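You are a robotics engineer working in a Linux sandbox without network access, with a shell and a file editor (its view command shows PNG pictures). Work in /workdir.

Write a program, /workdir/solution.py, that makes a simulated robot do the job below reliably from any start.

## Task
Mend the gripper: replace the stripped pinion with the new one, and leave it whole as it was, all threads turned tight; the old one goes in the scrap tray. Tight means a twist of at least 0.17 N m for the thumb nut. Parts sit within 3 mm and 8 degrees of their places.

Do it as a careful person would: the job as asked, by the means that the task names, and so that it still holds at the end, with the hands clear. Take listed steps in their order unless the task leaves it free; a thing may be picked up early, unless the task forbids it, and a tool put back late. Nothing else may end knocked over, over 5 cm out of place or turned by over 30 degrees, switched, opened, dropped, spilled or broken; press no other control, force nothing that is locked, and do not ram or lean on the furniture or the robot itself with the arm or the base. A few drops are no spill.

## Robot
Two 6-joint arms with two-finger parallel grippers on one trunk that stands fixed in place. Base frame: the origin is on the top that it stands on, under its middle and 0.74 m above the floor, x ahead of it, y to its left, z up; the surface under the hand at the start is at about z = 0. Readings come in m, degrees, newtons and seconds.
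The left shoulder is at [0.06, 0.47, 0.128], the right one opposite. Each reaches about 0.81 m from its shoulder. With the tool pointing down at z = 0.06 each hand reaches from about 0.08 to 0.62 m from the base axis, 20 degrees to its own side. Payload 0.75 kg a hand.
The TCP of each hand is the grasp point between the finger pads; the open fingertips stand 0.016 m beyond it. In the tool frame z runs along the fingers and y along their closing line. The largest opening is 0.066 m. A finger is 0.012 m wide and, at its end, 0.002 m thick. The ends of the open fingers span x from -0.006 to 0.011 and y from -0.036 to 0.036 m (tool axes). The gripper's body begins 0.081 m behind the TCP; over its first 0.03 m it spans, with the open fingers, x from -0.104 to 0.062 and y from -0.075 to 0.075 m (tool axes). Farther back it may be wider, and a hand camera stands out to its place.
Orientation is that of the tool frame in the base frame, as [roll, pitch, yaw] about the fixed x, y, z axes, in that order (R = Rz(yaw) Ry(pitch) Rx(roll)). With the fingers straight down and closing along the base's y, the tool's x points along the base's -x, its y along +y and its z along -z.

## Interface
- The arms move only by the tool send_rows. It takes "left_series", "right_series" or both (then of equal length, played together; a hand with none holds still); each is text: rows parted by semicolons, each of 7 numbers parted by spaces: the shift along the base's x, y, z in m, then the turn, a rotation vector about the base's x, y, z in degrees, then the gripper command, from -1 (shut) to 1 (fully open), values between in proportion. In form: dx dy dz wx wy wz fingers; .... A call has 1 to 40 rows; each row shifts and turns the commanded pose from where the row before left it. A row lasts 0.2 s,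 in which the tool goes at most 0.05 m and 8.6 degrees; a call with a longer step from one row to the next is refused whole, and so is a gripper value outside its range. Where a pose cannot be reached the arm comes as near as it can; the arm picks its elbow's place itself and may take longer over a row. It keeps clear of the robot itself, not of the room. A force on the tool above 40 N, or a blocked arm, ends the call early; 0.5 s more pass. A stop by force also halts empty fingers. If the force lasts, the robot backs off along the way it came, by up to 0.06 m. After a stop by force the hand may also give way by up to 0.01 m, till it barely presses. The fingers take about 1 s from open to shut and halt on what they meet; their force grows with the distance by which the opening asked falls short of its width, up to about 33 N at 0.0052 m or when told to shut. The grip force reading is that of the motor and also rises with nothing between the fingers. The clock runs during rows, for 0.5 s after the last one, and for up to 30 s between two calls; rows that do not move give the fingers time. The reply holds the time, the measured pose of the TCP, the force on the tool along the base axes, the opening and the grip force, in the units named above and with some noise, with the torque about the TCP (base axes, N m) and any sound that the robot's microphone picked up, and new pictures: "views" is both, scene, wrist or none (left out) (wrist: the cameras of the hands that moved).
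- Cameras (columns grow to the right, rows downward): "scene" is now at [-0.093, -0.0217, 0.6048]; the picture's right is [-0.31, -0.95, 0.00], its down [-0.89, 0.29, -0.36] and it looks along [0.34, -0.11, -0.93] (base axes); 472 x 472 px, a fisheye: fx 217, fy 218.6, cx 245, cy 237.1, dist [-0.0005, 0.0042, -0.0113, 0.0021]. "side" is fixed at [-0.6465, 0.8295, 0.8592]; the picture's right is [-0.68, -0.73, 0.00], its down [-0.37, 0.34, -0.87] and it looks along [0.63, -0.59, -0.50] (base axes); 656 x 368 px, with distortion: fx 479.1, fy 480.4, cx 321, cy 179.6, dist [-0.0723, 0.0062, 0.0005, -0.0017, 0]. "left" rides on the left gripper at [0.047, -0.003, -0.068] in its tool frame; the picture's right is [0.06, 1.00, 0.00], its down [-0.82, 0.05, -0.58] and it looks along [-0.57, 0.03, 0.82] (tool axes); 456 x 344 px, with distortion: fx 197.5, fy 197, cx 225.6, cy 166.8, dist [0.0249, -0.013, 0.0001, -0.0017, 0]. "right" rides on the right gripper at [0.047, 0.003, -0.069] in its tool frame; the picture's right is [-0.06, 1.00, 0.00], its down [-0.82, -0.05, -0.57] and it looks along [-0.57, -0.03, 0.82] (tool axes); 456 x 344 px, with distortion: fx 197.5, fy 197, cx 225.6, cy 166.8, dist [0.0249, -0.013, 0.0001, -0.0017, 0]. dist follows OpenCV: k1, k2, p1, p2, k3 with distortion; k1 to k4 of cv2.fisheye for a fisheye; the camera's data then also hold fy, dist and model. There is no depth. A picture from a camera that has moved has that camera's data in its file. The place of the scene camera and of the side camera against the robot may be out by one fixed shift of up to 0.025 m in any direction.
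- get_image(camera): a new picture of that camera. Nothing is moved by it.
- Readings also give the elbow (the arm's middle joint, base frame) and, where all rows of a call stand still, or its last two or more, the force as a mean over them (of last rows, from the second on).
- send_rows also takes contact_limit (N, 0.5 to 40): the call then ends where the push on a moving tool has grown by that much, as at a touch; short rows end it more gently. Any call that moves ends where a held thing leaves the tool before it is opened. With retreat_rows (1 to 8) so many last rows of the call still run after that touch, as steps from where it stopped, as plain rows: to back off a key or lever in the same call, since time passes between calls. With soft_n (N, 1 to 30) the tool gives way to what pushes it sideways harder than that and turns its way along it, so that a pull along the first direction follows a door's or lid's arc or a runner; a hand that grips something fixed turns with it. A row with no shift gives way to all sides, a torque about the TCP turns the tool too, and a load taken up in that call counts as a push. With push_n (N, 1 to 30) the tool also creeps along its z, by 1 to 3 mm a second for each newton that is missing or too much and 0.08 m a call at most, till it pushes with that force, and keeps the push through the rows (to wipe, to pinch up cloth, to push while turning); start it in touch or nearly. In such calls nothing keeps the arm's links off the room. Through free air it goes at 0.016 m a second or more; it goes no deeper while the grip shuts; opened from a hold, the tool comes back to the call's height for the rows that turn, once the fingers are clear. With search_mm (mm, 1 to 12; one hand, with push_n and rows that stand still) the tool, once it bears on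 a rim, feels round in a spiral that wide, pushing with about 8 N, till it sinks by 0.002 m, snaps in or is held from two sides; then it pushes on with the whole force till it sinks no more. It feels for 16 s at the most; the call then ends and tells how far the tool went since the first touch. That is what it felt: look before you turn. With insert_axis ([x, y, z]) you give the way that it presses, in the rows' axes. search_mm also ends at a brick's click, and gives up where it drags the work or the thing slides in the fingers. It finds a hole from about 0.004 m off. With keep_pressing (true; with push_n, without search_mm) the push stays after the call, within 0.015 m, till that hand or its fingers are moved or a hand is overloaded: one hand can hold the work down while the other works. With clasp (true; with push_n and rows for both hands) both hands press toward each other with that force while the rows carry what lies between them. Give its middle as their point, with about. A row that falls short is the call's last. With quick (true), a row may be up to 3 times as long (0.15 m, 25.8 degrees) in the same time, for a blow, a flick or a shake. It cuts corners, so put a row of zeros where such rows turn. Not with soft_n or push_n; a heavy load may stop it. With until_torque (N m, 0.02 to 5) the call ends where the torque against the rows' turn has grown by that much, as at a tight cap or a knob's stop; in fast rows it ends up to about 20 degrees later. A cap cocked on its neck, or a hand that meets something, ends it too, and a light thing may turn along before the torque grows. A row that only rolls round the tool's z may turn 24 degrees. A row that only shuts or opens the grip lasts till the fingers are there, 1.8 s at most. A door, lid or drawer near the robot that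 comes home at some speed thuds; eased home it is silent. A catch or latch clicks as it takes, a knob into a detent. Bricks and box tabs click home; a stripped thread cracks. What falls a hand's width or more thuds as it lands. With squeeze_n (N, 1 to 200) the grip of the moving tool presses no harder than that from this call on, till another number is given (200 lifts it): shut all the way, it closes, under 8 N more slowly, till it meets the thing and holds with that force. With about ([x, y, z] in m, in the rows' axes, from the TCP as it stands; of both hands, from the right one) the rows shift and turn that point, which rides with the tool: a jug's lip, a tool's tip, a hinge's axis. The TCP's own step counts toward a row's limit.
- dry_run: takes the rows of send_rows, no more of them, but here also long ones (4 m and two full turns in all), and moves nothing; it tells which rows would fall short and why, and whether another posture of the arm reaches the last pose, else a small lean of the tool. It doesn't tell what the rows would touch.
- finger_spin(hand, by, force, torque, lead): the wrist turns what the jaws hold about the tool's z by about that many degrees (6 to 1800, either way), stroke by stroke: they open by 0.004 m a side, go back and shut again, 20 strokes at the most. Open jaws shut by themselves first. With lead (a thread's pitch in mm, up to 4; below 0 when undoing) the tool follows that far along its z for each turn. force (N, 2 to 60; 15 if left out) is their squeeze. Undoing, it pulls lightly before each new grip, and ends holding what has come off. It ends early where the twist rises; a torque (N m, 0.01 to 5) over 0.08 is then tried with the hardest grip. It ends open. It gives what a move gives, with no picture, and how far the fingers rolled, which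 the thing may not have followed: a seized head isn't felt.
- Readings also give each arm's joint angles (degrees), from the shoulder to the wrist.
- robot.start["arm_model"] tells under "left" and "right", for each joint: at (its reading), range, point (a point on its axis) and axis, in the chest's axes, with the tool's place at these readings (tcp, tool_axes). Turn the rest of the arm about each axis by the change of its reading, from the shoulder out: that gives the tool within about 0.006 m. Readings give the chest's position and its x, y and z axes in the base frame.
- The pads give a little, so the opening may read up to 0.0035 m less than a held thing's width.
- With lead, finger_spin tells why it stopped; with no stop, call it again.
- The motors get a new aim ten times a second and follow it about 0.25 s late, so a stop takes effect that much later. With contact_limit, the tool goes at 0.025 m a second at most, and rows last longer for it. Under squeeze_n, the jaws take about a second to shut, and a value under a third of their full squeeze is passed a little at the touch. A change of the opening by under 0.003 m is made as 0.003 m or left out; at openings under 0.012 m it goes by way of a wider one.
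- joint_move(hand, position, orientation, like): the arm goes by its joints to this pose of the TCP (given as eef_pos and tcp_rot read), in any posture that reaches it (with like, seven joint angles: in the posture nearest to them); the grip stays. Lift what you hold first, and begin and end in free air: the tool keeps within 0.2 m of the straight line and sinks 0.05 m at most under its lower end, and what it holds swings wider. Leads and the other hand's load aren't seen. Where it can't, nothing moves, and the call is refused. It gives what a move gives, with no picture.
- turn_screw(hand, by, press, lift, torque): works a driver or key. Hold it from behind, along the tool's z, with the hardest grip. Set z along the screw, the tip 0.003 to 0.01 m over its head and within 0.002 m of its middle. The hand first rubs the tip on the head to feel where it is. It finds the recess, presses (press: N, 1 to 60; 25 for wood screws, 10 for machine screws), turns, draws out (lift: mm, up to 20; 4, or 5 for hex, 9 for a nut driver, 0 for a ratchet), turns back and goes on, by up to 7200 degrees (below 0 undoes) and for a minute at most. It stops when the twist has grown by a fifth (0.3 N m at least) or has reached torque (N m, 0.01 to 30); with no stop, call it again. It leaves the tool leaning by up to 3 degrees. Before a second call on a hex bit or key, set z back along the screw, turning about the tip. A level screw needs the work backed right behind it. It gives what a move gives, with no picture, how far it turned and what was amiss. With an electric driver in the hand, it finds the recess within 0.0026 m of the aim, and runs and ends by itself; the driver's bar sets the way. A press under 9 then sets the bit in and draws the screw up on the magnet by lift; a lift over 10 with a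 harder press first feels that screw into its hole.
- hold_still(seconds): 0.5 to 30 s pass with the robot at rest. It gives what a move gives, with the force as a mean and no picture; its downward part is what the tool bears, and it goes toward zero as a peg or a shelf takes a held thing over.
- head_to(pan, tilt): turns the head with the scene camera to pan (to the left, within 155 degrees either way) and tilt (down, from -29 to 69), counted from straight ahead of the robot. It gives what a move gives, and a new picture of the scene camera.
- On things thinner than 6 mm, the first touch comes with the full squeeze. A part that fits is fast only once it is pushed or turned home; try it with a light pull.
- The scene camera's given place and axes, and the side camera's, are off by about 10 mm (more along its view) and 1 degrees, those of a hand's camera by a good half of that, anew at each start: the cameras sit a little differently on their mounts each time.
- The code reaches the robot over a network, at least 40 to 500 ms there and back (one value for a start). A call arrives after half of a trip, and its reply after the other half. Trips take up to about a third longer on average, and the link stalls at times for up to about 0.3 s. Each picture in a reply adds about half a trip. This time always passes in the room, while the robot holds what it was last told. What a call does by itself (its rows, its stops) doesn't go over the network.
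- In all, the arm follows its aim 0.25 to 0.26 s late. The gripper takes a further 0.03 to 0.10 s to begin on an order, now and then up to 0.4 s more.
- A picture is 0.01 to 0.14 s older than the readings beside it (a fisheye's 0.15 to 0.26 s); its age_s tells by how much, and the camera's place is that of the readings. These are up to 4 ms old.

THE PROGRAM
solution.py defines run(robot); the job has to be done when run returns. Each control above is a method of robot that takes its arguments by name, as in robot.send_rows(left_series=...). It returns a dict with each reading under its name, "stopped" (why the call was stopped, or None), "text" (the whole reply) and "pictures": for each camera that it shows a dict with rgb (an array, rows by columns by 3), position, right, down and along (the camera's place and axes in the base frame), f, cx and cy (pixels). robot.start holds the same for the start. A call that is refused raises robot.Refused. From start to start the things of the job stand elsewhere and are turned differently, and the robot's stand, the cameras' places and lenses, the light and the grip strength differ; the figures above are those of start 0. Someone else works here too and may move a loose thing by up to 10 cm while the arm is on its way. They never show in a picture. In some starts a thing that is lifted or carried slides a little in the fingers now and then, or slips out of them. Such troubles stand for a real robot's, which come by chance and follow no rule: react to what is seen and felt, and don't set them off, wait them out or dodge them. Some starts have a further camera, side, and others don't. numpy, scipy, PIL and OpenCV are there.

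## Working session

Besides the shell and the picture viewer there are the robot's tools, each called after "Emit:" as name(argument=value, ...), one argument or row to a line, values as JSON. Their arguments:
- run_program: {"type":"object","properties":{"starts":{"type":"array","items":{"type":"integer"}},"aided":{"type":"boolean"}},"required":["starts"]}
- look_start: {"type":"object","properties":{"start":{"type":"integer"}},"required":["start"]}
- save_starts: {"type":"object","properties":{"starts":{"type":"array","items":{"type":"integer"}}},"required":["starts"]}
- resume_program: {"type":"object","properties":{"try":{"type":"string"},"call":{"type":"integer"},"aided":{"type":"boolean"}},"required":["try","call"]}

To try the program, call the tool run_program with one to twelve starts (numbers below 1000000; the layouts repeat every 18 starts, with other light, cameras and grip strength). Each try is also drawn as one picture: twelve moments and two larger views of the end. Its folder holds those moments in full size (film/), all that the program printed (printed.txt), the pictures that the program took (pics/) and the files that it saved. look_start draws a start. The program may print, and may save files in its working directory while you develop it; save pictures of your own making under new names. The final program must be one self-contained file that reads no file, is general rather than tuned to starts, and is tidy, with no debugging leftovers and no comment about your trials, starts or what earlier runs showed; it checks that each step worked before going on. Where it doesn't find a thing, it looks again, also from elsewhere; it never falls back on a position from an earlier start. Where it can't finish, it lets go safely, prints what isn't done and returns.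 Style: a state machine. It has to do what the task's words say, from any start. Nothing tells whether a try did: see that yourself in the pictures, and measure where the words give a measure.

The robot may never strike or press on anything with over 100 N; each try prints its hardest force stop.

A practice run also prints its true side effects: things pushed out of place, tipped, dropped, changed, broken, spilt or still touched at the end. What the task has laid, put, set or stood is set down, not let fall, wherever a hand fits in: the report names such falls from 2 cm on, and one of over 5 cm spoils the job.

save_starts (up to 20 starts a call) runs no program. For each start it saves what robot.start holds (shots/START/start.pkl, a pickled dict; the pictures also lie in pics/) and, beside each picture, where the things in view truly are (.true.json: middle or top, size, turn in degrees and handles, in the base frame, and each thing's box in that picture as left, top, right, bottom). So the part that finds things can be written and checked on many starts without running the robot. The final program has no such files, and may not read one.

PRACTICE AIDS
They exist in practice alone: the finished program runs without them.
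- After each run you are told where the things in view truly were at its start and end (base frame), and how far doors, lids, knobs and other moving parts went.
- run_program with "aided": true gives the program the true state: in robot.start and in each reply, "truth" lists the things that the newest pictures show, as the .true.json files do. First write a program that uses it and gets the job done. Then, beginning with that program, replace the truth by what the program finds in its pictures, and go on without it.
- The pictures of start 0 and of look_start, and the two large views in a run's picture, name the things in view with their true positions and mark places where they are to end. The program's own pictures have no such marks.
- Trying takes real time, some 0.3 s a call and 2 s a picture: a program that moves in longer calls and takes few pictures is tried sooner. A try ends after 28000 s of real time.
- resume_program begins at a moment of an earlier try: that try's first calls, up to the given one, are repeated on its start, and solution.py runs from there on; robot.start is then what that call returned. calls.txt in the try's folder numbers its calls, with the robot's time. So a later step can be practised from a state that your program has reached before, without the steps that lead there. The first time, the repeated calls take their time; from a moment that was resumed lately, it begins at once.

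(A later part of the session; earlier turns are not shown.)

```bash
cd /workdir; cat src/25_map.py src/30_hand.py
```

```text
# ---------------------------------------------------------------- the table from above

CELL = 2.5
CELLS = np.stack(np.meshgrid(np.arange(-100, 650, CELL), np.arange(-560, 560, CELL), indexing="ij"), axis=-1)


def blur(image, millimetres):
    return cv2.GaussianBlur(image.astype(np.float32), (0, 0), millimetres / CELL)


def disc(millimetres):
    return cv2.getStructuringElement(cv2.MORPH_ELLIPSE, (int(millimetres / CELL) | 1,) * 2)


class Chart:
    """A picture, laid flat on a level plane; screens (shape, pose in the camera's frame, margin) are left out."""

    def __init__(self, view, camera, height=0.0, screens=()):
        points = apply(inv(camera), np.c_[CELLS.reshape(-1, 2), np.full(CELLS.size // 2, height)])
        pixels = view.project(points).reshape(CELLS.shape)
        self.tone = np.log(view.colours(pixels) + 8)
        ahead = points[:, 2] > (0.2 if view.fisheye else 0.55) * np.linalg.norm(points, axis=1)
        self.seen = view.inside(pixels) & ahead.reshape(CELLS.shape[:2])
        coarse = self.seen[::3, ::3].copy()
        points = points.reshape(*CELLS.shape[:2], 3)[::3, ::3]
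        for screen, where, margin in screens:
            coarse[coarse] = ~screen.hides(where, points[coarse], margin)
        self.seen &= np.kron(coarse, np.ones((3, 3), bool))[:self.seen.shape[0], :self.seen.shape[1]]
        table = self.seen & (abs(CELLS - (200, 0)) < (260, 420)).all(axis=2) & (np.ptp(self.tone, axis=2) < 0.4)
        self.grey = np.median(self.tone[table], axis=0) if table.any() else np.full(3, 5.0)
        self.tone -= self.grey

    def blobs(self, tint, width, count=6):
        """Patches of a tint, narrower than width, the clearest first: (strength, middle, direction, tone)."""
        level = blur(np.maximum(self.tone @ np.array(tint, float), -0.3), 2.0)
        ground = cv2.erode(np.where(self.seen, level, np.float32(9)), disc(width))
        ground = cv2.dilate(np.where(self.seen, ground, np.float32(-9)), disc(width))
        excess = np.where(self.seen, level - ground, 0)
        strength, found = blur(excess, width / 6), []
        for _ in range(count):
            peak = np.unravel_index(strength.argmax(), strength.shape)
            if strength[peak] < 0.04:
                break
            labels = cv2.connectedComponents((blur(excess, width / 12) > 0.55 * strength[peak]).astype(np.uint8))[1]
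            distance = np.linalg.norm(CELLS - CELLS[peak], axis=2)
            patch = (labels == labels[peak]) & (distance < 1.5 * width)
            if labels[peak] and patch.sum() > 3:
                length = np.linalg.eigh(np.cov(CELLS[patch].T))[1][:, 1]
                found.append((strength[peak], CELLS[patch].mean(axis=0), np.degrees(np.arctan2(*length[::-1])),
                              np.median(self.tone[patch], axis=0)))
                strength[patch] = 0
            strength[distance < 0.55 * width] = 0
        return found

    def rectangle(self, tint, size):
        """Where a rectangle of that size covers most of the tint: the share of it that has the tint, and its pose."""
        dark = self.tone.mean(axis=2) < -0.7
        votes = self.seen * np.where(self.tone @ np.array(tint, float) > 0.4, 1, np.where(dark, 0, -1))
        offsets = np.stack(np.meshgrid(*[CELL * np.arange(-38, 39)] * 2, indexing="ij"), axis=-1)
        best = 0.0, None
        for yaw in range(0, 180, 5):
            cover = blur((abs(offsets @ rot(yaw * Z)[:2, :2]) < np.array(size) / 2).all(axis=2), 4.0)
            shares = cv2.filter2D(votes.astype(np.float32), -1, cover / cover.sum())
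            if shares.max() > best[0]:
                best = shares.max(), pose((*CELLS[np.unravel_index(shares.argmax(), shares.shape)], 0), rot(yaw * Z))
        return best

    def free_room(self):
        """For each cell, how far the bare table extends round it."""
        tone = blur(self.tone, 3.0)
        slope = np.sqrt(sum(np.sum(part ** 2, axis=2) for part in np.gradient(tone, axis=(0, 1))))
        bare = self.seen & (slope < 0.045) & (np.ptp(tone, axis=2) < 0.2) & (tone.mean(axis=2) > -0.75)
        specks = cv2.morphologyEx((~bare).astype(np.uint8), cv2.MORPH_OPEN, np.ones((2, 2), np.uint8))
        return CELL * cv2.distanceTransform(np.pad(1 - specks, 1), cv2.DIST_L2, 5)[1:-1, 1:-1]


# ---------------------------------------------------------------- one arm

DOWN = rot(180 * Y)                                     # fingers down, closing along y, camera on the near side
JOINTS = [0, 1, 3, 4, 5, 6]                             # the third joint in the readings doesn't turn
PLAY = np.array([0.13, 0.15, 0.42, 0.2, 0.2, 0.2])      # degrees by which each joint trails its aim, for its friction
SAG = np.array([0, 0, -0.38, 0, 0, 0])                  # and for the weight that it bears
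PLAY_PER_MM = np.array([0, 0.002, 0, 0, 0, 0])          # the shoulder's share of both grows with the arm's reach
SAG_PER_MM = np.array([0, -0.0028, 0, 0, 0, 0])
MOST_BIAS = np.array([0.4, 0.6, 0.5, 3.0, 3.0, 0.5])    # how much more may be learnt from the misses
RUN_UP = np.array([0.35, -0.8, -0.7, 0.9, 0.9, 0.8])    # back-off that frees every joint and lifts the tool
WRIST_BACK = 200.0                                      # from the TCP to the wrist
WRIST_REACH = 597.0                                     # from the shoulder to the wrist, elbow still bent
TRUNK = np.array([-55.0, 0.0])                          # where the trunk stands at the height of a forearm
ROLL = 166.0                                            # how far the wrist may roll either way


class Trouble(Exception):
    """A step didn't work out."""


def between(a, b, share):
    return pose(a[:3, 3] + share * (b[:3, 3] - a[:3, 3]), rot(share * turn_of(b @ inv(a))) @ a[:3, :3])


def difference(a, b):
    """Shift and turn from pose a to pose b."""
    return np.r_[b[:3, 3] - a[:3, 3], turn_of(b @ inv(a))]


def shifted(matrix, shift):
    return pose(matrix[:3, 3] + shift, matrix[:3, :3])


class Hand:
    """An arm with its gripper and camera. Poses are true ones: the readings, corrected by what the camera saw."""

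    def __init__(self, robot, side):
        self.robot, self.side = robot, side
        model, chest = robot.start["arm_model"][side], np.array(robot.start["chest position"])
        self.home = np.array(model["at"])[JOINTS]
        self.limits = np.array([*np.array(model["range"])[JOINTS[:5]], (-720, 720)])
        self.pivots = 1000 * (np.array(model["point"])[JOINTS] + chest)
        self.axes = unit(np.array(model["axis"])[JOINTS])
        self.home_pose = pose(1000 * (model["tcp"] + chest),
                              Rotation.from_matrix(np.array(model["tool_axes"]).T).as_matrix())
        self.shoulder = self.pivots[1]
        self.roll_sense = np.sign(self.axes[5] @ self.home_pose[:3, 2])
        self.error = np.eye(4)      # shift and turn from the reading to the true pose
        self.lead = np.zeros(6)     # how far each joint's aim lies ahead of the joint, for its friction
        self.bias = np.zeros(6)     # and how much farther, as learnt from the last moves
        self.grip = 1.0
        self.take(robot.start)
        self.aim = self.reading     # the pose that the arm was last told
        self.mount = inv(self.reading) @ View(self.picture()).given

    def take(self, reply):
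        self.reply = reply
        self.stopped = reply["stopped"]
        self.gap = 1000 * reply[self.side + "_finger_gap"]
        self.force = reply[self.side + "_wrist_force"]
        self.reading = pose(1000 * np.array(reply[self.side + "_eef_pos"]),
                            Rotation.from_euler("xyz", reply[self.side + "_tcp_rot"], degrees=True).as_matrix())
        self.joints = self.solve(self.reading, np.array(reply[self.side + "_joint angles"])[JOINTS])

    @property
    def tool(self):
        return pose(self.reading[:3, 3] + self.error[:3, 3], self.error[:3, :3] @ self.reading[:3, :3])

    @property
    def camera(self):
        return self.tool @ self.mount

    def as_read(self, target):
        return pose(target[:3, 3] - self.error[:3, 3], self.error[:3, :3].T @ target[:3, :3])

    def correct(self, true_tool):
        change = difference(self.reading, true_tool)
        self.error = pose(change[:3], rot(change[3:]))

    def forward(self, joints):
        """The tool's pose at these joint angles, and its Jacobian."""
        chain, axes, pivots = np.eye(4), [], []
        for turn, axis, pivot in zip(rot(self.axes * (joints - self.home)[:, None]), self.axes, self.pivots):
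            axes.append(chain[:3, :3] @ axis)
            pivots.append(apply(chain, pivot))
            chain = chain @ pose(pivot - turn @ pivot, turn)
        tool, axes = chain @ self.home_pose, np.array(axes)
        return tool, np.vstack([np.radians(np.cross(axes, tool[:3, 3] - pivots)).T, axes.T])

    def solve(self, target, joints):
        for _ in range(12):
            tool, jacobian = self.forward(joints)
            miss = difference(tool, target)
            if abs(miss).max() < 0.01:
                break
            step = np.linalg.solve(jacobian.T @ jacobian + 1e-4 * np.eye(6), jacobian.T @ miss)
            joints = np.clip(joints + step / max(1.0, abs(step).max() / 15), *self.limits.T)
        return joints

    def stretch(self, target):
        """By how much the wrist would lie beyond the arm's reach."""
        return np.linalg.norm(apply(self.as_read(target), -WRIST_BACK * Z) - self.shoulder) - WRIST_REACH

    def leaned(self, target):
        """The pose, leaning back towards the shoulder as far as the reach demands."""
        axis = unit(np.cross(target[:3, 3] - self.shoulder, Z))
        for angle in range(0, 46, 2):
            leaning = pose(target[:3, 3], rot(angle * axis) @ target[:3, :3])
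            if self.stretch(leaning) < 0:
                break
        return leaning

    def path_to(self, target, pace):
        """Joint angles along the straight way to the pose; the wrist rolls the way that its range allows."""
        begin = self.tool
        twist = np.degrees(np.arctan2(*(inv(begin) @ target)[1::-1, 0]))
        untwisted = target @ pose(axes=rot(-twist * Z))
        roll = self.solve(self.as_read(self.leaned(untwisted)), self.joints)[5] + self.roll_sense * twist
        twist -= self.roll_sense * 360 * np.round(roll / 360)
        change = difference(begin, untwisted)
        turn = np.hypot(np.linalg.norm(change[3:]), twist)
        count = 2 + int(max(np.linalg.norm(change[:3]) / pace, turn / max(6, pace / 4)))
        path, joints = [], self.joints
        for share in np.arange(1, count + 1) / count:
            on_way = between(begin, untwisted, share) @ pose(axes=rot(share * twist * Z))
            joints = self.solve(self.as_read(self.leaned(on_way)), joints)
            path.append(joints)

    def reaches(self, target):
        arm = np.linspace(self.shoulder, apply(target, -WRIST_BACK * Z), 30)
        if self.stretch(target) > 0 or np.linalg.norm(arm[:, :2] - TRUNK, axis=1).min() < 100:
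            return False
        goal = self.path_to(target, 200)[-1]
        return abs(goal[5]) < ROLL and abs(difference(self.forward(goal)[0], self.as_read(target))).max() < 0.5

    def reach(self, joints):
        """How far out from the shoulder the TCP is."""
        return np.linalg.norm((self.forward(joints)[0][:3, 3] - self.shoulder)[:2])

    @property
    def slack(self):
        """How far the tool may lag behind in free air."""
        return max(4.0, self.reach(self.joints) / 65)

    def aim_for(self, joints):
        """The pose that the arm must be told in order to stand at these joint angles."""
        return self.forward(joints + SAG + SAG_PER_MM * self.reach(joints) + self.lead + self.bias)[0]

    def heed(self, reply, aim):
        self.take(reply)
        self.aim = aim
        if self.stopped:
            self.aim, self.lead, self.bias = self.reading, np.zeros(6), np.zeros(6)
            raise Trouble(f"the {self.side} arm was stopped: {self.stopped}")

    def sync(self):
        """Tell the arm outright to stay where it is, so that no error in its aim builds up over the rows."""
        self.lead = np.zeros(6)
        aim = self.aim_for(self.joints)
        angles = Rotation.from_matrix(aim[:3, :3]).as_euler("xyz", degrees=True)
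        with contextlib.suppress(self.robot.Refused):
            self.heed(self.robot.joint_move(hand=self.side, position=(aim[:3, 3] / 1000).tolist(),
                                            orientation=angles.tolist(),
                                            like=self.reply[self.side + "_joint angles"]), aim)

    def send(self, steps):
        """Rows of shifts (mm) and turns."""
        text = "; ".join(" ".join(f"{v:.6f}" for v in (*(step[:3] / 1000), *step[3:], self.grip)) for step in steps)
        aim = self.aim
        for step in steps:
            aim = pose(aim[:3, 3] + step[:3], rot(step[3:]) @ aim[:3, :3])
        self.heed(self.robot.send_rows(**{self.side + "_series": text}), aim)
        if "out of reach" in self.reply["text"]:
            self.aim = self.reading
            self.sync()

    def follow(self, path, free=True, start=None):
        """Go through these joint angles with the aims leading by the joints' play.

        In free air the lead is let go at the end, lest the arm creep on, and half the miss is kept for the next move.
        """
        steps, joints, aim = [], self.joints if start is None else start, self.aim
        for index, then in enumerate([*path, path[-1], path[-1], path[-1]]):
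            play = PLAY + PLAY_PER_MM * self.reach(then)
            self.lead = np.clip(self.lead + 10 * (then - joints), -play, play)
            if free and index == len(path) + 2:
                self.lead = 0.2 * self.lead
            joints, before, aim = then, aim, self.aim_for(then)
            step = difference(before, aim)
            count = 1 + int(max(np.linalg.norm(step[:3]) / 48, np.linalg.norm(step[3:]) / 8.4))
            steps += [step / count] * count
        for batch in np.array_split(steps, 1 + (len(steps) - 1) // 40):
            self.send(batch)
        if free:
            self.bias = np.clip(self.bias + 0.5 * (path[-1] - self.joints), -MOST_BIAS, MOST_BIAS)

    def move(self, target, pace=22.0):
        """Go straight to the pose through free air, by pace mm a row."""
        legs = 1 + int(np.linalg.norm(difference(self.tool, target)[:3]) / 130)
        for leg in np.array_split(self.path_to(target, pace), legs):
            self.follow(leg)

    def feel(self, rise, step=3.0, force=15.0):
        """Raise or lower the tool by small steps till something holds it back; tells whether it went all the way."""
        begin, joints, count = self.tool, self.joints, int(np.ceil(abs(rise) / step))
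        for share in np.arange(1, count + 1) / count:
            before, joints = joints, self.solve(self.as_read(shifted(begin, share * rise * Z)), joints)
            self.follow([(before + joints) / 2, joints], free=False, start=before)
            lag = np.sign(rise) * (begin[2, 3] + share * rise - self.tool[2, 3])
            against = -np.sign(rise) * self.force[2]
            if lag > self.slack + max(step - 3, 0) or against > force + 5 * (lag < 2):
                return False
        return True

    def pull(self, rise):
        """Draw the tool up; tells whether it came."""
        return self.feel(rise, 6.0, 21.0)

    def ease(self):
        """Stop pressing and twisting."""
        self.lead = np.zeros(6)
        self.follow([self.joints], free=False)

    def settle(self, target, within=0.7, point=TIP * Z, tries=8):
        """Bring a point of the tool exactly to its place, by short run-ups from the same side."""
        for attempt in range(tries):
            miss = apply(target, point) - apply(self.tool, point)
            if self.force[2] > 12 and miss[2] < 0:      # it bears on something, and will go no lower
                target, miss[2] = shifted(target, (0.5 - miss[2]) * Z), 0.5
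            errors = np.hypot(*miss[:2]) / within, abs(miss[2]) / max(2 * within, 1.6)
            if max(*errors, np.linalg.norm(turn_of(target @ inv(self.tool))) / 1.2) < 1 + 0.1 * attempt:
                return
            goal = self.solve(self.as_read(target), self.joints)
            sway = self.forward(goal)[1][:3]
            back = RUN_UP * (1, 1, 1, -np.sign(sway[:, 0] @ sway[:, 3]), 1, 1)
            self.follow([goal + share * back for share in (1, 1, 0.8, 0.6, 0.4, 0.2, 0)])

    def roll(self, angle, pace=15.0):
        """Turn the wrist alone, anticlockwise as seen from above, and keep whatever else the arm was told."""
        before = self.lead[5]
        self.lead[5] = -np.sign(angle) * self.roll_sense * PLAY[5]
        turn = (self.roll_sense * (self.lead[5] - before) - angle) * self.aim[:3, 2]
        count = 1 + int(abs(angle) / pace)
        self.send([np.r_[0, 0, 0, turn / count]] * count + [np.zeros(6)] * 4)

    def twist(self):
        """The torque against a clockwise roll, with the wrist's own friction."""
        return -np.array(self.reply[self.side + "_wrist_torque"]) @ self.reading[:3, 2]

    def open_to(self, gap):
        self.grip = float(np.clip(gap / 33 - 1, -1, 1))
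        self.send([np.zeros(6)] * 3)

    def shut(self):
        self.grip = -1.0
        self.send([np.zeros(6)] * 4)

    def picture(self):
        return self.robot.get_image(camera=self.side)["pictures"][self.side]

    def look(self):
        return View(self.picture())

    def screens(self):
        return [(fingers_bulk(self.gap), inv(self.mount), 1.0)]

    def find_mount(self, view):
        """Learn from a picture of the open fingers where the camera sits; tells whether they were seen."""
        fingers = fingers_shape(self.gap)
        keep = np.flatnonzero(view.inside(view.project(fingers.contour(inv(self.mount))[0]), 10))[::2]

        def contrast(shift):
            _, pixels, normals = outline(view, fingers, inv(shifted(self.mount, shift)), keep)
            step = np.linalg.norm(view.colours(pixels + 1.8 * normals) - view.colours(pixels - 1.8 * normals), axis=1)
            return np.mean(np.minimum(step, 50) * view.inside(pixels))

        best = max(((x, y, z) for x in np.arange(-12, 15, 1.5) for y in np.arange(-12, 13, 1.5)
                    for z in np.arange(-14, 15, 2.0)), key=contrast)
        fit = fit_shape(view, fingers, inv(self.mount), np.eye(4), (0.4, 0.4, 0.4, 6, 6, 6),
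                        start=inv(shifted(self.mount, best)))
        if fit.support > 0.75:
            self.mount = inv(fit.pose)
        return fit.support > 0.75
```

```bash
cd /workdir; cat src/40_bench.py src/50_eyes.py
```

```text
# ---------------------------------------------------------------- what stands where

DARK, WHITE, BLUE = (-0.33, -0.33, -0.33), (0.4, 0.35, 0.25), (-1, 0, 1)
RED, YELLOW = (1, -1, 0), (0.6, 0.4, -1)
TRAY_SIZE, TRAY_FLOOR = (130.0, 100.0), 4.0
FAR, WIDE = 440.0, 410.0        # how far ahead and to either side the hands work
FOOT = 48.0                     # half the width of the trunk's foot
LEAN = 40.0                     # how far a hand may lean next to the table
YAWS = np.arange(-180, 180, 10)


@dataclass(eq=False)
class Part:
    """A part of the gripper: how it looks, how it is held, how it goes on its pin, and where it is."""

    name: str
    shape: Shape
    size: tuple
    tint: tuple                 # the way in which its colour stands out
    tone: tuple                 # the logarithm of its colour, less that of the table
    proof: float                # the evidence that a picture must give for it
    rests: tuple                # the tilts at which it can lie on the table
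    seat: np.ndarray
    pin_top: float
    neck: float                 # its width where it is taken from above,
    tips: float                 # and the height of the fingertips then
    waist: float                # height of its widest band, by which it is taken when it has tipped over
    ahead: float = 2.0          # where it lies along the tool's x
    spins: int = 24             # in how many evenly spaced directions it may go on
    where: str = "seat"         # or "loose", "hand", "tray", "lost"
    rise: float = 0.0           # how far above its seat it sits on the pin
    pose: np.ndarray = None     # where it was last seen loose
    hold: np.ndarray = None     # its pose in the tool's frame
    width: float = 0.0          # across the faces that the fingers take

    @property
    def round(self):
        return self.size[0] == self.size[1]

    @property
    def middle(self):
        return apply(self.pose, self.size[2] / 2 * Z)

    @property
    def opening(self):
        return self.width + 14

    @property
    def on_pin(self):
        return shifted(self.seat, self.rise * Z)

    def off_colour(self, tone):
        """How far a tone is from its own, more in hue than in brightness; within 1 they agree."""
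        off = tone - self.tone
        return np.linalg.norm([*np.diff(off), off.mean() / 3.3]) / (0.18 + 0.22 * np.linalg.norm(np.diff(self.tone)))

    def lowest(self, where):
        return apply(where, self.shape.rows[:, :3])[:, 2].min()

    def resting(self, place, axes):
        """Its pose when it is turned so, with its middle over the place and its lowest point at that height."""
        where = pose(place, axes) @ pose(-self.size[2] / 2 * Z)
        return shifted(where, (place[2] - self.lowest(where)) * Z)

    def likelihood(self, where, ground):
        """How likely it is to lie so, from 0 to 1."""
        askew = min(abs(tilt(where) - np.array(self.rests))) / (40 if ground else 22)
        return 1 / (1 + askew ** 2 + ((self.lowest(where) - ground) / 18) ** 2)

    def grip(self, yaw, lean=0.0):
        """The tool's pose on the part's sides, in the part's frame."""
        height = self.waist if abs(lean) > LEAN else self.tips + 4 + 6 * abs(np.sin(np.radians(lean)))
        return pose(height * Z, rot(yaw * Z) @ rot(lean * Y) @ DOWN) @ pose((-self.ahead, 0, 4 - TIP))

    def face_grip(self, yaw, side):
        """The tool's pose on the part's top and bottom, in the part's frame."""
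        return pose(self.size[2] / 2 * Z, rot(yaw * Z) @ rot(90 * side * X)) @ pose((-self.ahead, 0, 4 - TIP))

    def grips(self, where):
        """Sets of grips, the handiest first: the width that is taken, and the grips with what speaks against each."""
        yaws = YAWS + np.degrees(np.arctan2(where[2, 1], where[2, 0])) if self.round else (0, 180)
        yield self.neck, [(self.grip(yaw), 0) for yaw in yaws]
        if self.where == "loose":
            offsets = (0,) if self.round else (0, -38, 38)
            for width, leans in ((self.neck, YAWS[abs(YAWS) <= LEAN]), (self.size[1], YAWS[abs(YAWS) > LEAN])):
                yield width, [(shifted(self.grip(yaw, lean), offset * X), 12 + 0.4 * abs(lean) + abs(offset))
                              for yaw, lean, offset in itertools.product(yaws, leans, offsets)]
            yield self.size[2], [(self.face_grip(yaw, side), 90) for yaw in YAWS for side in (1, -1)]

    def tools(self, where, grips):
        """Those of the grips that come from above, with the fingertips clear of the ground: tool poses and costs."""
        ground, tips = self.lowest(where) + 0.9, np.vstack(finger_corners(self.opening)[::2])
        for grip, cost in grips:
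            tool = where @ grip
            raised = max(ground - apply(tool, tips)[:, 2].min(), 0)
            if tilt(tool, -Z) < LEAN + 5 and raised < 6:
                roll = np.degrees(np.arcsin(abs(tool[2, 1])))
                yield shifted(tool, raised * Z), cost + 0.2 * roll + 0.8 * raised


def tilt(matrix, axis=Z):
    """By how many degrees the pose's z leans from the axis."""
    return np.degrees(np.arccos(np.clip(matrix[:3, 2] @ axis, -1, 1)))


def heading(matrix):
    return np.degrees(np.arctan2(matrix[1, 0], matrix[0, 0]))


def block(where, x0, x1, y0, y1, z0, z1):
    low, high = np.array([(x0, y0, z0), (x1, y1, z1)], float)
    return inv(where @ pose((low + high) / 2)), (high - low) / 2


def box_distance(points, half):
    """The least distance of the points from a box about the origin; below zero inside it."""
    beyond = abs(points) - half
    return (np.linalg.norm(np.maximum(beyond, 0), axis=1) + np.minimum(beyond.max(axis=1), 0)).min()


class Bench:
    """The table and the things on it."""

    def __init__(self):
        nut, pinion = nut_shape(), pinion_shape()
        self.nuts = [Part(name, nut, (25, 25, 20), DARK, (-1.05, -1.05, -1.03), 50, (0, 57, 90, 180),
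                          pose((x, 0, PLATE_TOP)), STUD_TOP, neck=25, tips=6, waist=14.7, ahead=0.7)
                     for name, x in (("far thumb nut", STUD_X), ("near thumb nut", -STUD_X))]
        self.plate = Part("bridge plate", plate_shape(), (98, 39.8, 8), BLUE, (-1.2, -0.52, -0.02), 90, (0, 90),
                          pose(106 * Z), STUD_TOP, neck=39.8, tips=1, waist=4, ahead=3.0, spins=1)
        self.bush = Part("bush", bush_shape(), (20, 20, 11.4), YELLOW, (-0.55, -0.74, -1.61), 30, (0, 90),
                         pose(94 * Z), SHAFT_TOP, neck=20, tips=1.5, waist=5.7)
        self.old, self.new = (Part(name, pinion, (32, 32, 20), tint, tone, proof, (0, 121, 180), pose(DECK * Z),
                                   SHAFT_TOP, neck=17.9, tips=10, waist=4, spins=TEETH)
                              for name, tint, tone, proof in (("stripped pinion", YELLOW, (-0.56, -0.78, -1.09), 30),
                                                             ("new pinion", WHITE, (0.14, 0.11, 0.07), 60)))
        self.new.where = "lost"
        self.parts = [*self.nuts, self.plate, self.bush, self.old, self.new]
        self.bare_fixture = fixture_shape()
        self.fixture = self.leaflet = self.tray = None

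    def assembly(self, without=None):
        """The fixture with the parts that are on it."""
        shape = Shape().add(self.bare_fixture)
        for part in self.parts:
            if part.where == "seat" and part is not without:
                shape.add(part.shape, part.on_pin)
        return shape

    def place_of(self, part):
        return self.fixture @ part.on_pin if part.where == "seat" else part.pose

    @staticmethod
    def beneath(part, other):
        """Whether the part is one that the other rests on when both are in their seats."""
        return other is not None and part.where == "seat" and part.seat[2, 3] < other.seat[2, 3] \
            and other.where in ("seat", "hand")

    def leaflet_block(self):
        return block(self.leaflet @ pose(axes=rot(LEAFLET_LEAN * Y)), -8, 200, -222, 222, 0, 315)

    def passes_leaflet(self, a, b):
        """Whether the straight way between two poses leads close by the leaflet, and closer than its ends are."""
        if self.leaflet is None:
            return False
        inward, half = self.leaflet_block()
        way = apply(inward, np.linspace(a[:3, 3], b[:3, 3], 30))
        return box_distance(way, half) < min(box_distance(way[[0, -1]], half) - 5, 80)

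    def blocks(self, without=None):
        """Boxes round all that the hand must keep off."""
        blocks = [block(pose(axes=rot(-13 * Y)), -24, 24, -24, 24, 0, 700),
                  block(np.eye(4), -FOOT, FOOT, -FOOT, FOOT, 0, 45),
                  block(self.fixture, -46, 46, -85, 85, 0, DECK), block(self.fixture, -64, 64, -74, 74, 0, 8)]
        for side in (1, -1):
            half = self.fixture @ pose(axes=rot((90 - 90 * side) * Z))
            blocks += [block(half, *box) for box in ((-16, 16, 54, 81, DECK, 90), (-10, 10, 57, 81, 90, 122),
                                                     (-10, 10, 57, 75, 122, JAW_TOP), (29, 43, -6, 6, DECK, 106),
                                                     (33, 39, -3, 3, 106, STUD_TOP))]
            if without is not None and without.where == "loose":
                blocks.append(block(half, -24, -13, -28, 80, DECK, 81))
            arm_base = [pose((60, 470 * side, 0), rot(yaw * Z)) for yaw in range(0, 180, 45)]     # an octagon
            blocks += [block(where, -100, 100, -42, 42, 0, 175) for where in arm_base]
            blocks.append(block(arm_base[0], -200, 0, -60, 60, 0, 130))
            if self.tray is not None:
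                half = self.tray @ pose(axes=rot((90 - 90 * side) * Z))
                blocks += [block(half, 59, 68, -53, 53, 0, 33), block(half, -68, 68, 44, 53, 0, 33)]
        if self.leaflet is not None:
            blocks.append(self.leaflet_block())
        for part in self.parts:
            if part is not without and part.where in ("seat", "loose", "tray") and not self.beneath(part, without):
                x, y = np.array(part.size[:2]) / 2 * (0.85 if part.round else 1)
                where = self.place_of(part)
                blocks.append(block(where, -x, x, -y, y, 0, part.size[2]))
        return blocks

    def crowding(self, tools, gap, without=None):
        """For each pose of the tool, a cost that grows as the hand nears things; infinite where it can't be."""
        blocks, costs = self.blocks(without), np.zeros(len(tools))
        for points, wanted in ((skin(finger_corners(gap), 4.0), 10.0), (BODY, 24.0)):
            middle = points.mean(axis=0)
            extent = np.linalg.norm(points - middle, axis=1).max()
            for index, tool in enumerate(tools):
                gaps = [apply(tool, points)[:, 2].min() if points is BODY else wanted]
                for inward, half in blocks:
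                    if box_distance(apply(inward @ tool, [middle]), half) < extent + wanted:
                        gaps.append(box_distance(apply(inward @ tool, points), half))
                gaps = np.array(gaps)
                costs[index] += np.inf if gaps.min() < -2.5 else 30 * np.sum(np.maximum(1 - gaps / wanted, 0) ** 2)
        return costs


# ---------------------------------------------------------------- seeing

class Eyes:
    """Keeps the bench's picture of things, and the hands' poses, in line with what the cameras show."""

    def __init__(self, robot, bench):
        self.robot, self.bench = robot, bench
        self.scene = None                   # the newest picture of the head's camera
        self.scene_shift = np.zeros(3)      # by how much that camera's given place is out

    def overview(self, pan=0):
        self.scene = View(self.robot.head_to(pan=pan, tilt=69)["pictures"]["scene"])

    def look_round(self, find):
        """Take overviews in several directions till the finder sees its thing; tells whether it did."""
        for pan in (0, 25, -25):
            self.overview(pan)
            if find():
                return True
        return False

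    def scene_chart(self, height=0.0):
        camera = shifted(self.scene.given, self.scene_shift)
        return Chart(self.scene, camera, height, self.bench_screens(camera, 6))

    def bench_screens(self, camera, margin):
        """The fixture and the leaflet, as far as they are known: no loose part is looked for in their place."""
        known = (self.bench.assembly(), self.bench.fixture, margin), (leaflet_shape(), self.bench.leaflet, 20)
        return [(shape, inv(camera) @ where, grown) for shape, where, grown in known if where is not None]

    def find_fixture(self):
        """Find the fixture in the overview by its blue plate; tells whether it was seen."""
        shape, seen_from, fits = self.bench.assembly(), inv(self.scene.given), []
        for _, place, direction, _ in self.scene_chart(PLATE_TOP).blobs(BLUE, 60, 4):
            guess = seen_from @ pose((*place, 0), rot(((direction + 90) % 180 - 90) * Z))
            fits.append(fit_shape(self.scene, shape, guess, seen_from @ pose((*place, 90)), (1, 1, 6, 20, 20, 20),
                                  reaches=(4, 3, 2, 1.5)))
        best = max(fits, key=lambda fit: fit.support, default=None)
        if best is None or best.support < 0.38:
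            return False
        found = self.scene.given @ best.pose
        middle = apply(found, 90 * Z)
        self.bench.fixture = pose((*middle[:2], 0), rot(heading(found) * Z))
        self.scene_shift = (90 - middle[2]) * Z
        return True

    def find_tray(self, hand=None, view=None):
        """Find the scrap tray by its colour, in the overview or in a hand's picture; tells whether it was seen."""
        chart = self.hand_chart(hand, view, 24) if hand else self.scene_chart(20)
        share, where = chart.rectangle(RED, TRAY_SIZE)
        if share > 0.35:
            self.bench.tray = where
        return share > 0.35

    def find_leaflet(self):
        """Find the leaflet in the overview by its white margin; tells whether it was seen."""
        view, camera = self.scene, shifted(self.scene.given, self.scene_shift)
        places = np.mgrid[180:520:10, -260:261:10, :1].reshape(3, -1).T
        rim, guesses = leaflet_shape(step=30).rows, []
        inward = unit(np.cross(rim[:, 3:6], rot(LEAFLET_LEAN * Y) @ X))
        for yaw in range(-30, 31, 4):
            lines = [(rim[:, :3] + inset * inward) @ rot(-yaw * Z) + places[:, None] for inset in (6, -14)]
            pixels = view.project(apply(inv(camera), np.reshape(lines, (-1, 3)))).reshape(2, len(places), -1, 2)
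            inner, outer = (np.log(view.colours(spots).mean(axis=2) + 8) for spots in pixels)
            contrast = (np.clip(inner - outer, -0.2, 0.2) * (outer > np.log(45))).mean(axis=1)
            guesses.append((contrast.max(), inv(camera) @ pose(places[contrast.argmax()], rot(yaw * Z))))
        guesses.sort(key=lambda pair: -pair[0])
        best = max((fit_shape(view, leaflet_shape(), guess, guess, (1, 1, 4, 15, 15, 6), self.bench_screens(camera, 3),
                              (6, 4, 3, 2, 1.5)) for _, guess in guesses[:3]), key=lambda fit: fit.support)
        if best.support > 0.6:
            ray, facing = camera[:3, :3] @ best.pose[:3, 3], rot(heading(camera @ best.pose) * Z)
            self.bench.leaflet = pose(camera[:3, 3] - ray * camera[2, 3] / ray[2], facing)
        return best.support > 0.6

    @staticmethod
    def bare_table(chart, part):
        """Leave out of the chart the tray's red, the trunk's foot and what lies too far out for the part."""
        chart.tone[cv2.dilate(np.uint8(chart.tone @ RED > 0.55), disc(7)) > 0] = 0
        ground = (CELLS[..., 0] > -30) & (CELLS[..., 0] < FAR) & (abs(CELLS[..., 1]) < WIDE)
        if part.pose is not None:
            ground |= np.linalg.norm(CELLS - part.middle[:2], axis=2) < 140
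        chart.seen &= ground & (abs(CELLS) > FOOT).any(axis=2)
        return chart

    def hints(self, part):
        """Places in the overview that look like the part."""
        chart = self.bare_table(self.scene_chart(part.size[2] / 2), part)
        return [place for strength, place, _, tone in chart.blobs(part.tint, part.size[1] + 14, 8)
                if strength > 0.06 and part.off_colour(tone) < 2.2 and not self.taken(place, part)][:5]

    def taken(self, place, part):
        return any(other is not part and other.where in ("loose", "tray")
                   and np.linalg.norm(other.middle[:2] - place) < 14 for other in self.bench.parts)

    def hand_screens(self, hand):
        held = [(part.shape, inv(hand.mount) @ part.hold, 2.0) for part in self.bench.parts if part.where == "hand"]
        return hand.screens() + held

    def hand_chart(self, hand, view, height):
        return Chart(view, hand.camera, height, self.hand_screens(hand) + self.bench_screens(hand.camera, 2.5))

    def track(self, hand, view, far_off=False):
        """Correct the hand's pose by how its camera sees the fixture; tells whether it was seen."""
        shape, screens = self.bench.assembly(), self.hand_screens(hand)
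        guess, best = inv(hand.camera) @ self.bench.fixture, Fit()
        shape.solids += [planes @ inv(part.seat) for part in self.bench.parts if part.where == "lost"
                         for planes in part.shape.solids]       # a lost part may be in its seat after all

        def tried(near, start, reaches):
            fit = fit_shape(view, shape, near, inv(hand.mount), [3] * 3 + [12] * 3, screens, reaches, start)
            error = difference(hand.reading, self.bench.fixture @ inv(fit.pose) @ inv(hand.mount))
            return fit if fit.support > best.support and fit.count > 280 and np.linalg.norm(error[3:]) < 11 else best

        trials = [((0, 0, 0), 8), ((0, 0, 0), 24)]
        if far_off:
            trials += [(shift, 24) for radius in (30, 55) for shift in circle(0, 0, 0, radius, radius // 5)]
        for shift, reach in trials:
            moved = guess @ pose(shift)
            reaches = (4, 3, 2, 1.5) if reach == 8 else (8, 6, 4, 3, 2, 1.5)
            best = tried(moved, slide_shape(view, shape, moved, screens, reach), reaches)
            for _ in range(3 * (0.3 < best.support < 0.7)):     # the racks' teeth also match a pitch or two further on
                before = best
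                for side in (-1, 1):
                    best = tried(moved, before.pose @ pose(side * RACK_PITCH * Y), (4, 3, 2, 1.5))
                if best.support < before.support + 0.02:
                    break
            if best.support > 0.52:
                break
        if best.support > 0.38:
            hand.correct(self.bench.fixture @ inv(best.pose) @ inv(hand.mount))
        return best.support > 0.38

    def anchor(self, hand):
        """Let the hand's own readings say where the fixture stands, rather than the head's camera."""
        shift = -hand.error[:3, 3] * (1, 1, 0)
        hand.error = shifted(hand.error, shift)
        self.bench.fixture = shifted(self.bench.fixture, shift)
        self.scene_shift = self.scene_shift + shift

    @staticmethod
    def match(hand, view, part, guess, sigma, screens, slide=0, reaches=(5, 3, 2, 1.5, 1.5)):
        """Fit a part near its guessed pose; gives the fit and the pose that it means."""
        seen_from = inv(hand.camera)
        frame = seen_from @ pose(apply(guess, part.size[2] / 2 * Z))
        start = slide_shape(view, part.shape, seen_from @ guess, screens, slide) if slide else None
        fit = fit_shape(view, part.shape, seen_from @ guess, frame, sigma, screens, reaches, start)
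        return fit, hand.camera @ fit.pose

    @staticmethod
    def evidence(view, part, fit, screens, grey):
        """A fit's score, weighed by how well the part's colour fills its outline and ends there."""
        inner, band = silhouette(view, part.shape, fit.pose, screens)
        if fit.score < 0 or min(len(inner), len(band)) < 30:
            return 0.0
        tone, around = np.median(inner, axis=0), np.median(band, axis=0)
        if min(part.off_colour(tone - grey), part.off_colour(tone - around)) > 1:
            return 0.0
        inner, band = (np.linalg.norm(tones, axis=1) + 0.6 * tones @ unit(np.array(part.tint))
                       for tones in (inner - around, band - around))
        return fit.score * max(2 * np.mean(inner[:, None] > band) - 1, 0)

    def see_again(self, hand, view, part, slide=12, just_seen=True):
        """Look for a loose part close to where it was; tells whether it is there."""
        screens = self.hand_screens(hand) + self.bench_screens(hand.camera, 1.5)
        fit, found = self.match(hand, view, part, part.pose, (3, 3, 8, 12, 12, 4), screens, slide)
        evidence = self.evidence(view, part, fit, screens, self.hand_chart(hand, view, 0).grey) / part.proof
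        seen = evidence > 0.6 or (just_seen and fit.support > 0.33)
        if seen:
            part.pose = found
        return seen

    def spot(self, hand, view, part, strictness, near=None):
        """Look for a part, however it lies, anywhere in the picture or near a place; tells whether it is there."""
        screens = self.hand_screens(hand) + self.bench_screens(hand.camera, 1.5)
        grey, best = self.hand_chart(hand, view, 0).grey, (0, None)
        angles = {*part.rests, 28, *[152] * (180 in part.rests)}
        for (place, direction), angle in itertools.product(self.patches(hand, view, part, near), angles):
            guesses = self.ways_to_lie(part, place, direction, angle)
            fit, found = self.best_match(hand, view, part, guesses, place[2], screens)
            evidence = self.evidence(view, part, fit, screens, grey)
            merit = evidence * part.likelihood(found, place[2])
            if evidence > strictness * part.proof and merit > best[0]:
                best = merit, found
        if best[1] is not None:
            part.pose = best[1]
        return best[1] is not None

    def best_match(self, hand, view, part, guesses, ground, screens):
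        """Take the guess that fits best, and turn it a little every way for as long as it fits better."""
        def merit(match):
            return match[0].score * part.likelihood(match[1], ground) ** 0.5

        sigma, middle = (8, 8, 10, 12, 12, 3), pose(part.size[2] / 2 * Z)
        slide = min(round(9 * view.focal[0] / np.linalg.norm(guesses[0][:3, 3] - hand.camera[:3, 3])), 14)
        best = max((self.match(hand, view, part, guess, sigma, screens, slide, (4, 2)) for guess in guesses), key=merit)
        nudges = [0 * Z, *circle(0, 0, 0, 14, 4), *[9 * Z, -9 * Z] * (part.spins == TEETH)]
        for _ in range(4 * (best[0].support > 0.2)):
            before = best
            guesses = [best[1] @ middle @ pose(axes=rot(nudge)) @ inv(middle) for nudge in nudges]
            best = max((self.match(hand, view, part, guess, sigma, screens, 0, (3, 2, 1.5)) for guess in guesses),
                       key=merit)
            if merit(best) < merit(before) + 0.05 * part.proof:
                break
        return best

    def patches(self, hand, view, part, near):
        """Patches of the part's colour, on the table or on the fixture: the point of the ground and the direction."""
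        on_fixture = abs((CELLS - self.bench.fixture[:2, 3]) @ self.bench.fixture[:2, :2])
        middle, radius = (hand.camera[:2, 3], 260) if near is None else (near[:2], 25)
        for ground, extent in ((0, (np.inf, np.inf)), (DECK + 2, (48, 86)), (PLATE_TOP, (52, 34))):
            if ground > hand.camera[2, 3] - 70 or (near is not None and abs(near[2] - ground) > 45):
                continue
            chart = self.bare_table(self.hand_chart(hand, view, ground + part.size[2] / 2), part)
            chart.seen &= (on_fixture < extent).all(axis=2)
            yield from [((*place, ground), direction)
                        for _, place, direction, tone in chart.blobs(part.tint, part.size[1] + 14, 12)
                        if np.linalg.norm(place - middle) < radius and part.off_colour(tone) < 1.5
                        and not self.taken(place, part)][:4]
            if near is not None:
                yield (*middle, ground), heading(part.pose)

    @staticmethod
    def ways_to_lie(part, place, direction, angle):
        if not part.round and part.pose is not None:
            direction += 180 * round((heading(part.pose) - direction) / 180)
        leans = circle(0, 0, 0, angle, 1 + round(11 * np.sin(np.radians(angle))))
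        spins = (0, 9, -9) if part.spins == TEETH and len(leans) < 8 else (0,)
        return [part.resting(place, rot(lean) @ rot((direction + spin) * Z)) for lean in leans for spin in spins]

    def see_on_pin(self, hand, view, part, anywhere=False):
        """Measure how high a part sits on its pin; tells whether it is there."""
        screens = self.hand_screens(hand) + [(self.bench.assembly(part), inv(hand.camera) @ self.bench.fixture, -0.3)]
        rises = np.arange(0, part.pin_top - part.seat[2, 3], 2.5) if anywhere else part.rise + np.array((0, -2.5, 2.5))
        fits = [self.match(hand, view, part, shifted(self.bench.fixture @ part.seat, rise * Z),
                           (1, 1, 3, 0.3, 0.3, 3), screens) for rise in rises]
        fit, found = max(fits, key=lambda pair: pair[0].support)
        seen = fit.support > 0.45 or self.evidence(
            view, part, fit, screens, self.hand_chart(hand, view, 0).grey) > 0.1 * part.proof
        if seen:
            part.rise = found[2, 3] - part.seat[2, 3]
        return seen

    def see_hold(self, hand, view, part):
        """Measure how a part lies between the fingers; tells whether it was seen there."""
        seen_from, screens = inv(hand.mount), hand.screens()
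        frame = seen_from @ pose(apply(part.hold, part.size[2] / 2 * Z))
        guess, spin = seen_from @ part.hold, 6 if part.round else 1
        fits = [fit_shape(view, part.shape, guess, frame, (0.7, 3, spin, 2.5, 0.5, 2.5), screens, (3, 2, 1.5, 1.5))]
        if fits[0].support < 0.6:       # it may have slid or turned
            for angle in (0, 9, -9) if part.spins == TEETH else (0,):
                turned = guess @ pose(axes=rot(angle * Z))
                fits.append(fit_shape(view, part.shape, turned, frame, (1, 10, spin, 6, 0.7, 6), screens,
                                      start=slide_shape(view, part.shape, turned, screens, 16)))
        best = max(fits, key=lambda fit: fit.support)
        if best.support > 0.36:
            part.hold = hand.mount @ best.pose
        return best.support > 0.36
```

```bash
cd /workdir; sed -n 1,290p src/60_job.py
```

```text
# ---------------------------------------------------------------- the job

TRANSIT = 205.0         # height of the TCP at which hand and load pass over the fixture
HIGH = 325.0            # and over the leaflet
TIGHT = 0.17            # N m that a nut must resist, with something to spare
THREAD = 6.4            # height over its seat at which a nut meets the thread
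PATIENCE = 8            # setbacks that one step may have
TO_BE = {"loose": "taken off", "tray": "put in the scrap tray", "seat": "fitted"}


def at_height(matrix, height):
    return shifted(matrix, (height - matrix[2, 3]) * Z)


def distance(a, b):
    """Between two poses, along the table."""
    return np.linalg.norm(a[:2, 3] - b[:2, 3])


class Job:
    """The state machine. Each state is a method that does one step and returns the next state."""

    def __init__(self, robot):
        self.robot, self.bench = robot, Bench()
        self.eyes = Eyes(robot, self.bench)
        self.hands = [Hand(robot, side) for side in ("right", "left")]
        self.hand = None        # the hand at work; the other one keeps out of its way
        bench = self.bench
        self.plan = [*[(part, "loose") for part in (*bench.nuts, bench.plate, bench.bush)], (bench.old, "tray"),
                     *[(part, "seat") for part in (bench.new, bench.bush, bench.plate, *bench.nuts)]]
        self.setbacks = 0       # troubles in the present step
        self.surveyed = False
        self.chance = np.random.default_rng(0)
        self.friction = 0.1     # N m that the wrist reads while a nut runs freely

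    @property
    def part(self):
        return self.plan[0][0]

    @property
    def goal(self):
        return self.plan[0][1]

    def run(self):
        state = self.survey
        while state:
            try:
                state = state()
            except (Trouble, self.robot.Refused) as trouble:
                print(f"{state.__name__}: {trouble}")
                self.setbacks += 1
                if state in (self.give_up, self.finish):
                    state = None
                else:
                    state = self.recover if self.setbacks <= PATIENCE else self.give_up
        for part, goal in self.plan:
            print(f"Not done: the {part.name} is still to be {TO_BE[goal]}.")

    # ------------------------------------------------------------ moving about

    def cross(self, hand, goal):
        """Up, and across to over the goal."""
        if hand.tool[2, 3] < TRANSIT - 10:
            hand.move(at_height(hand.tool, TRANSIT), 15)
        over = at_height(goal, max(TRANSIT, goal[2, 3]))
        if self.bench.passes_leaflet(hand.tool, over):
            hand.move(at_height(hand.tool, HIGH), 20)
            hand.move(at_height(over, HIGH), 24)
        hand.move(over, 24)

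    def rest(self, hand):
        self.cross(hand, pose((250, np.sign(hand.shoulder[1]) * 430, 280), DOWN))

    def travel(self, hand, goal):
        """Up, across and down, once the other hand has made way."""
        if self.hand not in (None, hand):
            self.rest(self.hand)
        self.hand = hand
        hand.sync()
        if distance(hand.tool, goal) > 20 or np.linalg.norm(difference(hand.tool, goal)[3:]) > 12:
            self.cross(hand, goal)
        if abs(hand.tool[2, 3] - goal[2, 3]) > 10 or distance(hand.tool, goal) > 3:
            hand.move(goal, 15)

    def nearest_hand(self, place):
        return min(self.hands, key=lambda hand: np.linalg.norm(hand.shoulder[:2] - place) - 70 * (hand is self.hand))

    def look(self):
        """A picture by the working hand, whose pose is put right by it if the fixture is near."""
        view = self.hand.look()
        if distance(self.hand.tool, self.bench.fixture) < 170:
            self.eyes.track(self.hand, view)
        return view

    def look_at_fixture(self):
        view = self.hand.look()
        if not self.eyes.track(self.hand, view, far_off=True):
            self.hand.error = np.eye(4)
            raise Trouble("the fixture isn't seen")
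        return view

    def whims(self, count):
        """Small random costs, so that what has failed is next tried a little differently."""
        return 2 * self.setbacks * self.chance.random(count)

    def best(self, hand, tools, costs, gap, part):
        """The index of the cheapest pose that the hand can take, and its cost; None if there is none."""
        costs = costs + self.bench.crowding(tools, gap, part) + self.whims(len(tools))
        costs += [abs(heading(tool @ pose(axes=DOWN))) / 30 + 0.1 * tilt(tool, -Z) for tool in tools]
        for index in np.argsort(costs):
            if np.isfinite(costs[index]) and hand.reaches(tools[index]):
                return index, costs[index]
        return None, np.inf

    # ------------------------------------------------------------ states: getting to know the bench

    def survey(self):
        self.bench.fixture = self.bench.leaflet = None
        for hand in self.hands:
            hand.sync()
            self.rest(hand)
            hand.open_to(66)
            if not hand.find_mount(hand.look()):
                raise Trouble(f"the {hand.side} fingers aren't seen")
        if not self.eyes.look_round(self.eyes.find_fixture):
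            raise Trouble("the fixture isn't seen")
        return self.register

    def register(self):
        right, left = self.hands
        vantage = pose((-25, 0, TRANSIT + 5), DOWN)
        self.travel(right, self.bench.fixture @ vantage)
        self.look_at_fixture()
        self.eyes.anchor(right)
        for find, name in ((self.eyes.find_leaflet, "leaflet"), (self.eyes.find_tray, "scrap tray")):
            if not find():
                self.rest(self.hand)
                if not self.eyes.look_round(find):
                    print(f"The {name} isn't seen so far.")
        self.travel(left, self.bench.fixture @ shifted(vantage, 30 * Y))
        self.eyes.track(left, left.look(), far_off=True)
        self.search(self.bench.new)
        self.surveyed, self.setbacks = True, 0
        return self.choose

    def search(self, part):
        """Find a loose part: where it last was, where the overview hints, on and behind the fixture, then all over."""
        for place in self.places_to_look(part):
            view = self.look_down(place, TRANSIT - 25)
            if view is None:
                continue
            if part.where == "loose" and self.eyes.see_again(self.hand, view, part, 24, just_seen=False):
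                return
            part.where = "lost"
            if self.eyes.spot(self.hand, view, part, max(0.6 - 0.15 * self.setbacks, 0.3)):
                view = self.look_down(part.middle[:2], part.middle[2] + 55)
                strictness = max(1 - 0.1 * self.setbacks, 0.7)
                if view is not None and self.eyes.spot(self.hand, view, part, strictness, part.middle):
                    part.where = "loose"
                    return
        raise Trouble(f"the {part.name} isn't found")

    def look_down(self, place, height):
        """A picture from over the place, from that height or as near as there is room; None if there is none."""
        hand = self.nearest_hand(place)
        heights = np.arange(height, max(height, TRANSIT) + 1, 20)
        vantages = [pose((*place, z), rot(yaw * Z) @ DOWN) @ pose(-5 * X) for z in heights for yaw in (0, 45, -45)]
        costs = self.bench.crowding(vantages, 66) + np.arange(len(vantages)) + self.whims(len(vantages))
        if costs.min() > 40 or hand.stretch(vantages[0]) > 120:
            return None
        self.travel(hand, at_height(vantages[costs.argmin()], TRANSIT - 25))
        hand.open_to(66)
        self.travel(hand, vantages[costs.argmin()])
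        return self.look()

    def places_to_look(self, part):
        last = None if part.pose is None else part.middle[:2]
        if last is not None:
            yield last
            self.eyes.overview()
        fixture = self.bench.fixture[:2, 3]
        hints = self.eyes.hints(part)
        yield from hints[:2]
        yield from fixture + np.array([(110, 40), (0, -45), (0, 45)])
        yield from hints[2:]
        grid = [np.array((x, y), float) for x in (70, 180, 290, 400) for y in range(-320, 321, 160)]
        yield from sorted(grid, key=lambda place: np.linalg.norm(place - (fixture if last is None else last)))

    # ------------------------------------------------------------ states: taking a part

    def choose(self):
        if not self.plan:
            return self.finish
        if self.setbacks > PATIENCE:
            return self.give_up
        return self.take_off if self.part.where == "seat" else self.pick_up

    def step_done(self):
        self.plan.pop(0)
        self.setbacks = 0
        return self.choose

    def choose_grip(self, part, hands):
        """The hand, and its pose in the part's frame: as straight along the part's axis as there is room for."""
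        where, least, chosen = self.bench.place_of(part), np.inf, None
        for width, grips in part.grips(where):
            part.width = width
            usable = list(part.tools(where, grips))
            for hand in hands if usable else ():
                tools, costs = zip(*usable)
                strain = [max(hand.stretch(tool) + 60, 0) / 6 + 3 * (hand is not self.hand) for tool in tools]
                index, cost = self.best(hand, tools, np.add(costs, strain), part.opening, part)
                if cost < least:
                    least, chosen = cost, (hand, inv(where) @ tools[index], width)
            if least < 25:
                break
        if chosen is None:
            raise Trouble(f"no hand can get at the {part.name}")
        hand, grip, part.width = chosen
        return hand, grip

    def take_off(self):
        """Grip a part that is on the fixture."""
        part = self.part
        hand, grip = self.choose_grip(part, self.hands[:1])
        goal = self.bench.place_of(part) @ grip
        self.travel(hand, at_height(goal, max(goal[2, 3] + 35, 170)))
        hand.open_to(part.opening)
        self.look_at_fixture()
        for above in (18, 0):
            hand.move(shifted(goal, above * Z), 6)
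            self.look_at_fixture()
        if part in self.bench.nuts:
            return self.screw if self.goal == "seat" else self.unscrew
        hand.settle(goal)
        self.shut_on(part)
        return self.lift

    def shut_on(self, part):
        """Shut the fingers, which centre and square the part between them, and check that they hold it."""
        hand, where = self.hand, self.bench.place_of(part)
        hand.shut()
        if not -3.8 < hand.gap - part.width < 1.5:
            raise Trouble(f"the fingers are {hand.gap:.0f} mm apart on the {part.name}")
        middle = pose(part.size[2] / 2 * Z)
        hold = inv(hand.tool) @ where @ middle
        closing = hold[1, :3]
        faces = unit(closing * (Z if abs(closing[2]) > 0.7 else (part.round, 1, 0)))
        squared = rot(np.degrees(np.cross(hold[:3, :3] @ faces, Y))) @ hold[:3, :3]
        part.hold = pose(hold[:3, 3] * (1, 0, 1), squared) @ inv(middle)

    def regrip_nut(self, nut, yaw):
        """Let go of a nut on its stud, swing the hand round to that heading, and take it anew."""
        hand = self.hand
        hand.ease()
        hand.open_to(nut.width + 9)
        hand.sync()
        hand.roll(yaw - self.stroke_heading())
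        if not self.eyes.see_on_pin(hand, self.look_at_fixture(), nut):
            raise Trouble(f"the {nut.name} isn't on its stud")
        hand.settle(self.bench.place_of(nut) @ nut.grip(yaw - heading(self.bench.fixture)), 0.9)
        self.shut_on(nut)

    def stroke_middle(self):
        """The heading of the hand half way through a stroke: as straight as the wrist's range lets it be."""
        reach = self.hand.tool[:2, 3] - self.hand.shoulder[:2]
        azimuth = np.degrees(np.arctan2(reach[1], reach[0]))
        return np.clip(0, azimuth - 68, azimuth + 68)

    def stroke_heading(self):
        middle = self.stroke_middle()
        return middle + (heading(self.hand.tool @ pose(axes=DOWN)) - middle + 180) % 360 - 180

    def unscrew(self):
        hand, nut = self.hand, self.part
        for stroke in range(26):
            self.regrip_nut(nut, self.stroke_middle() - 90)
            hand.roll(180)
            if nut.rise > THREAD - 2.5 or stroke > 11:
                height = hand.tool[2, 3]
                if hand.feel(4, 4) and hand.tool[2, 3] > height + 1 and hand.feel(8, 4):
                    return self.lift
        raise Trouble(f"the {nut.name} doesn't come off")

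    def pick_up(self):
        """Grip a loose part, looking at it anew at each stage of the way down."""
        part = self.part
        self.search(part)
```

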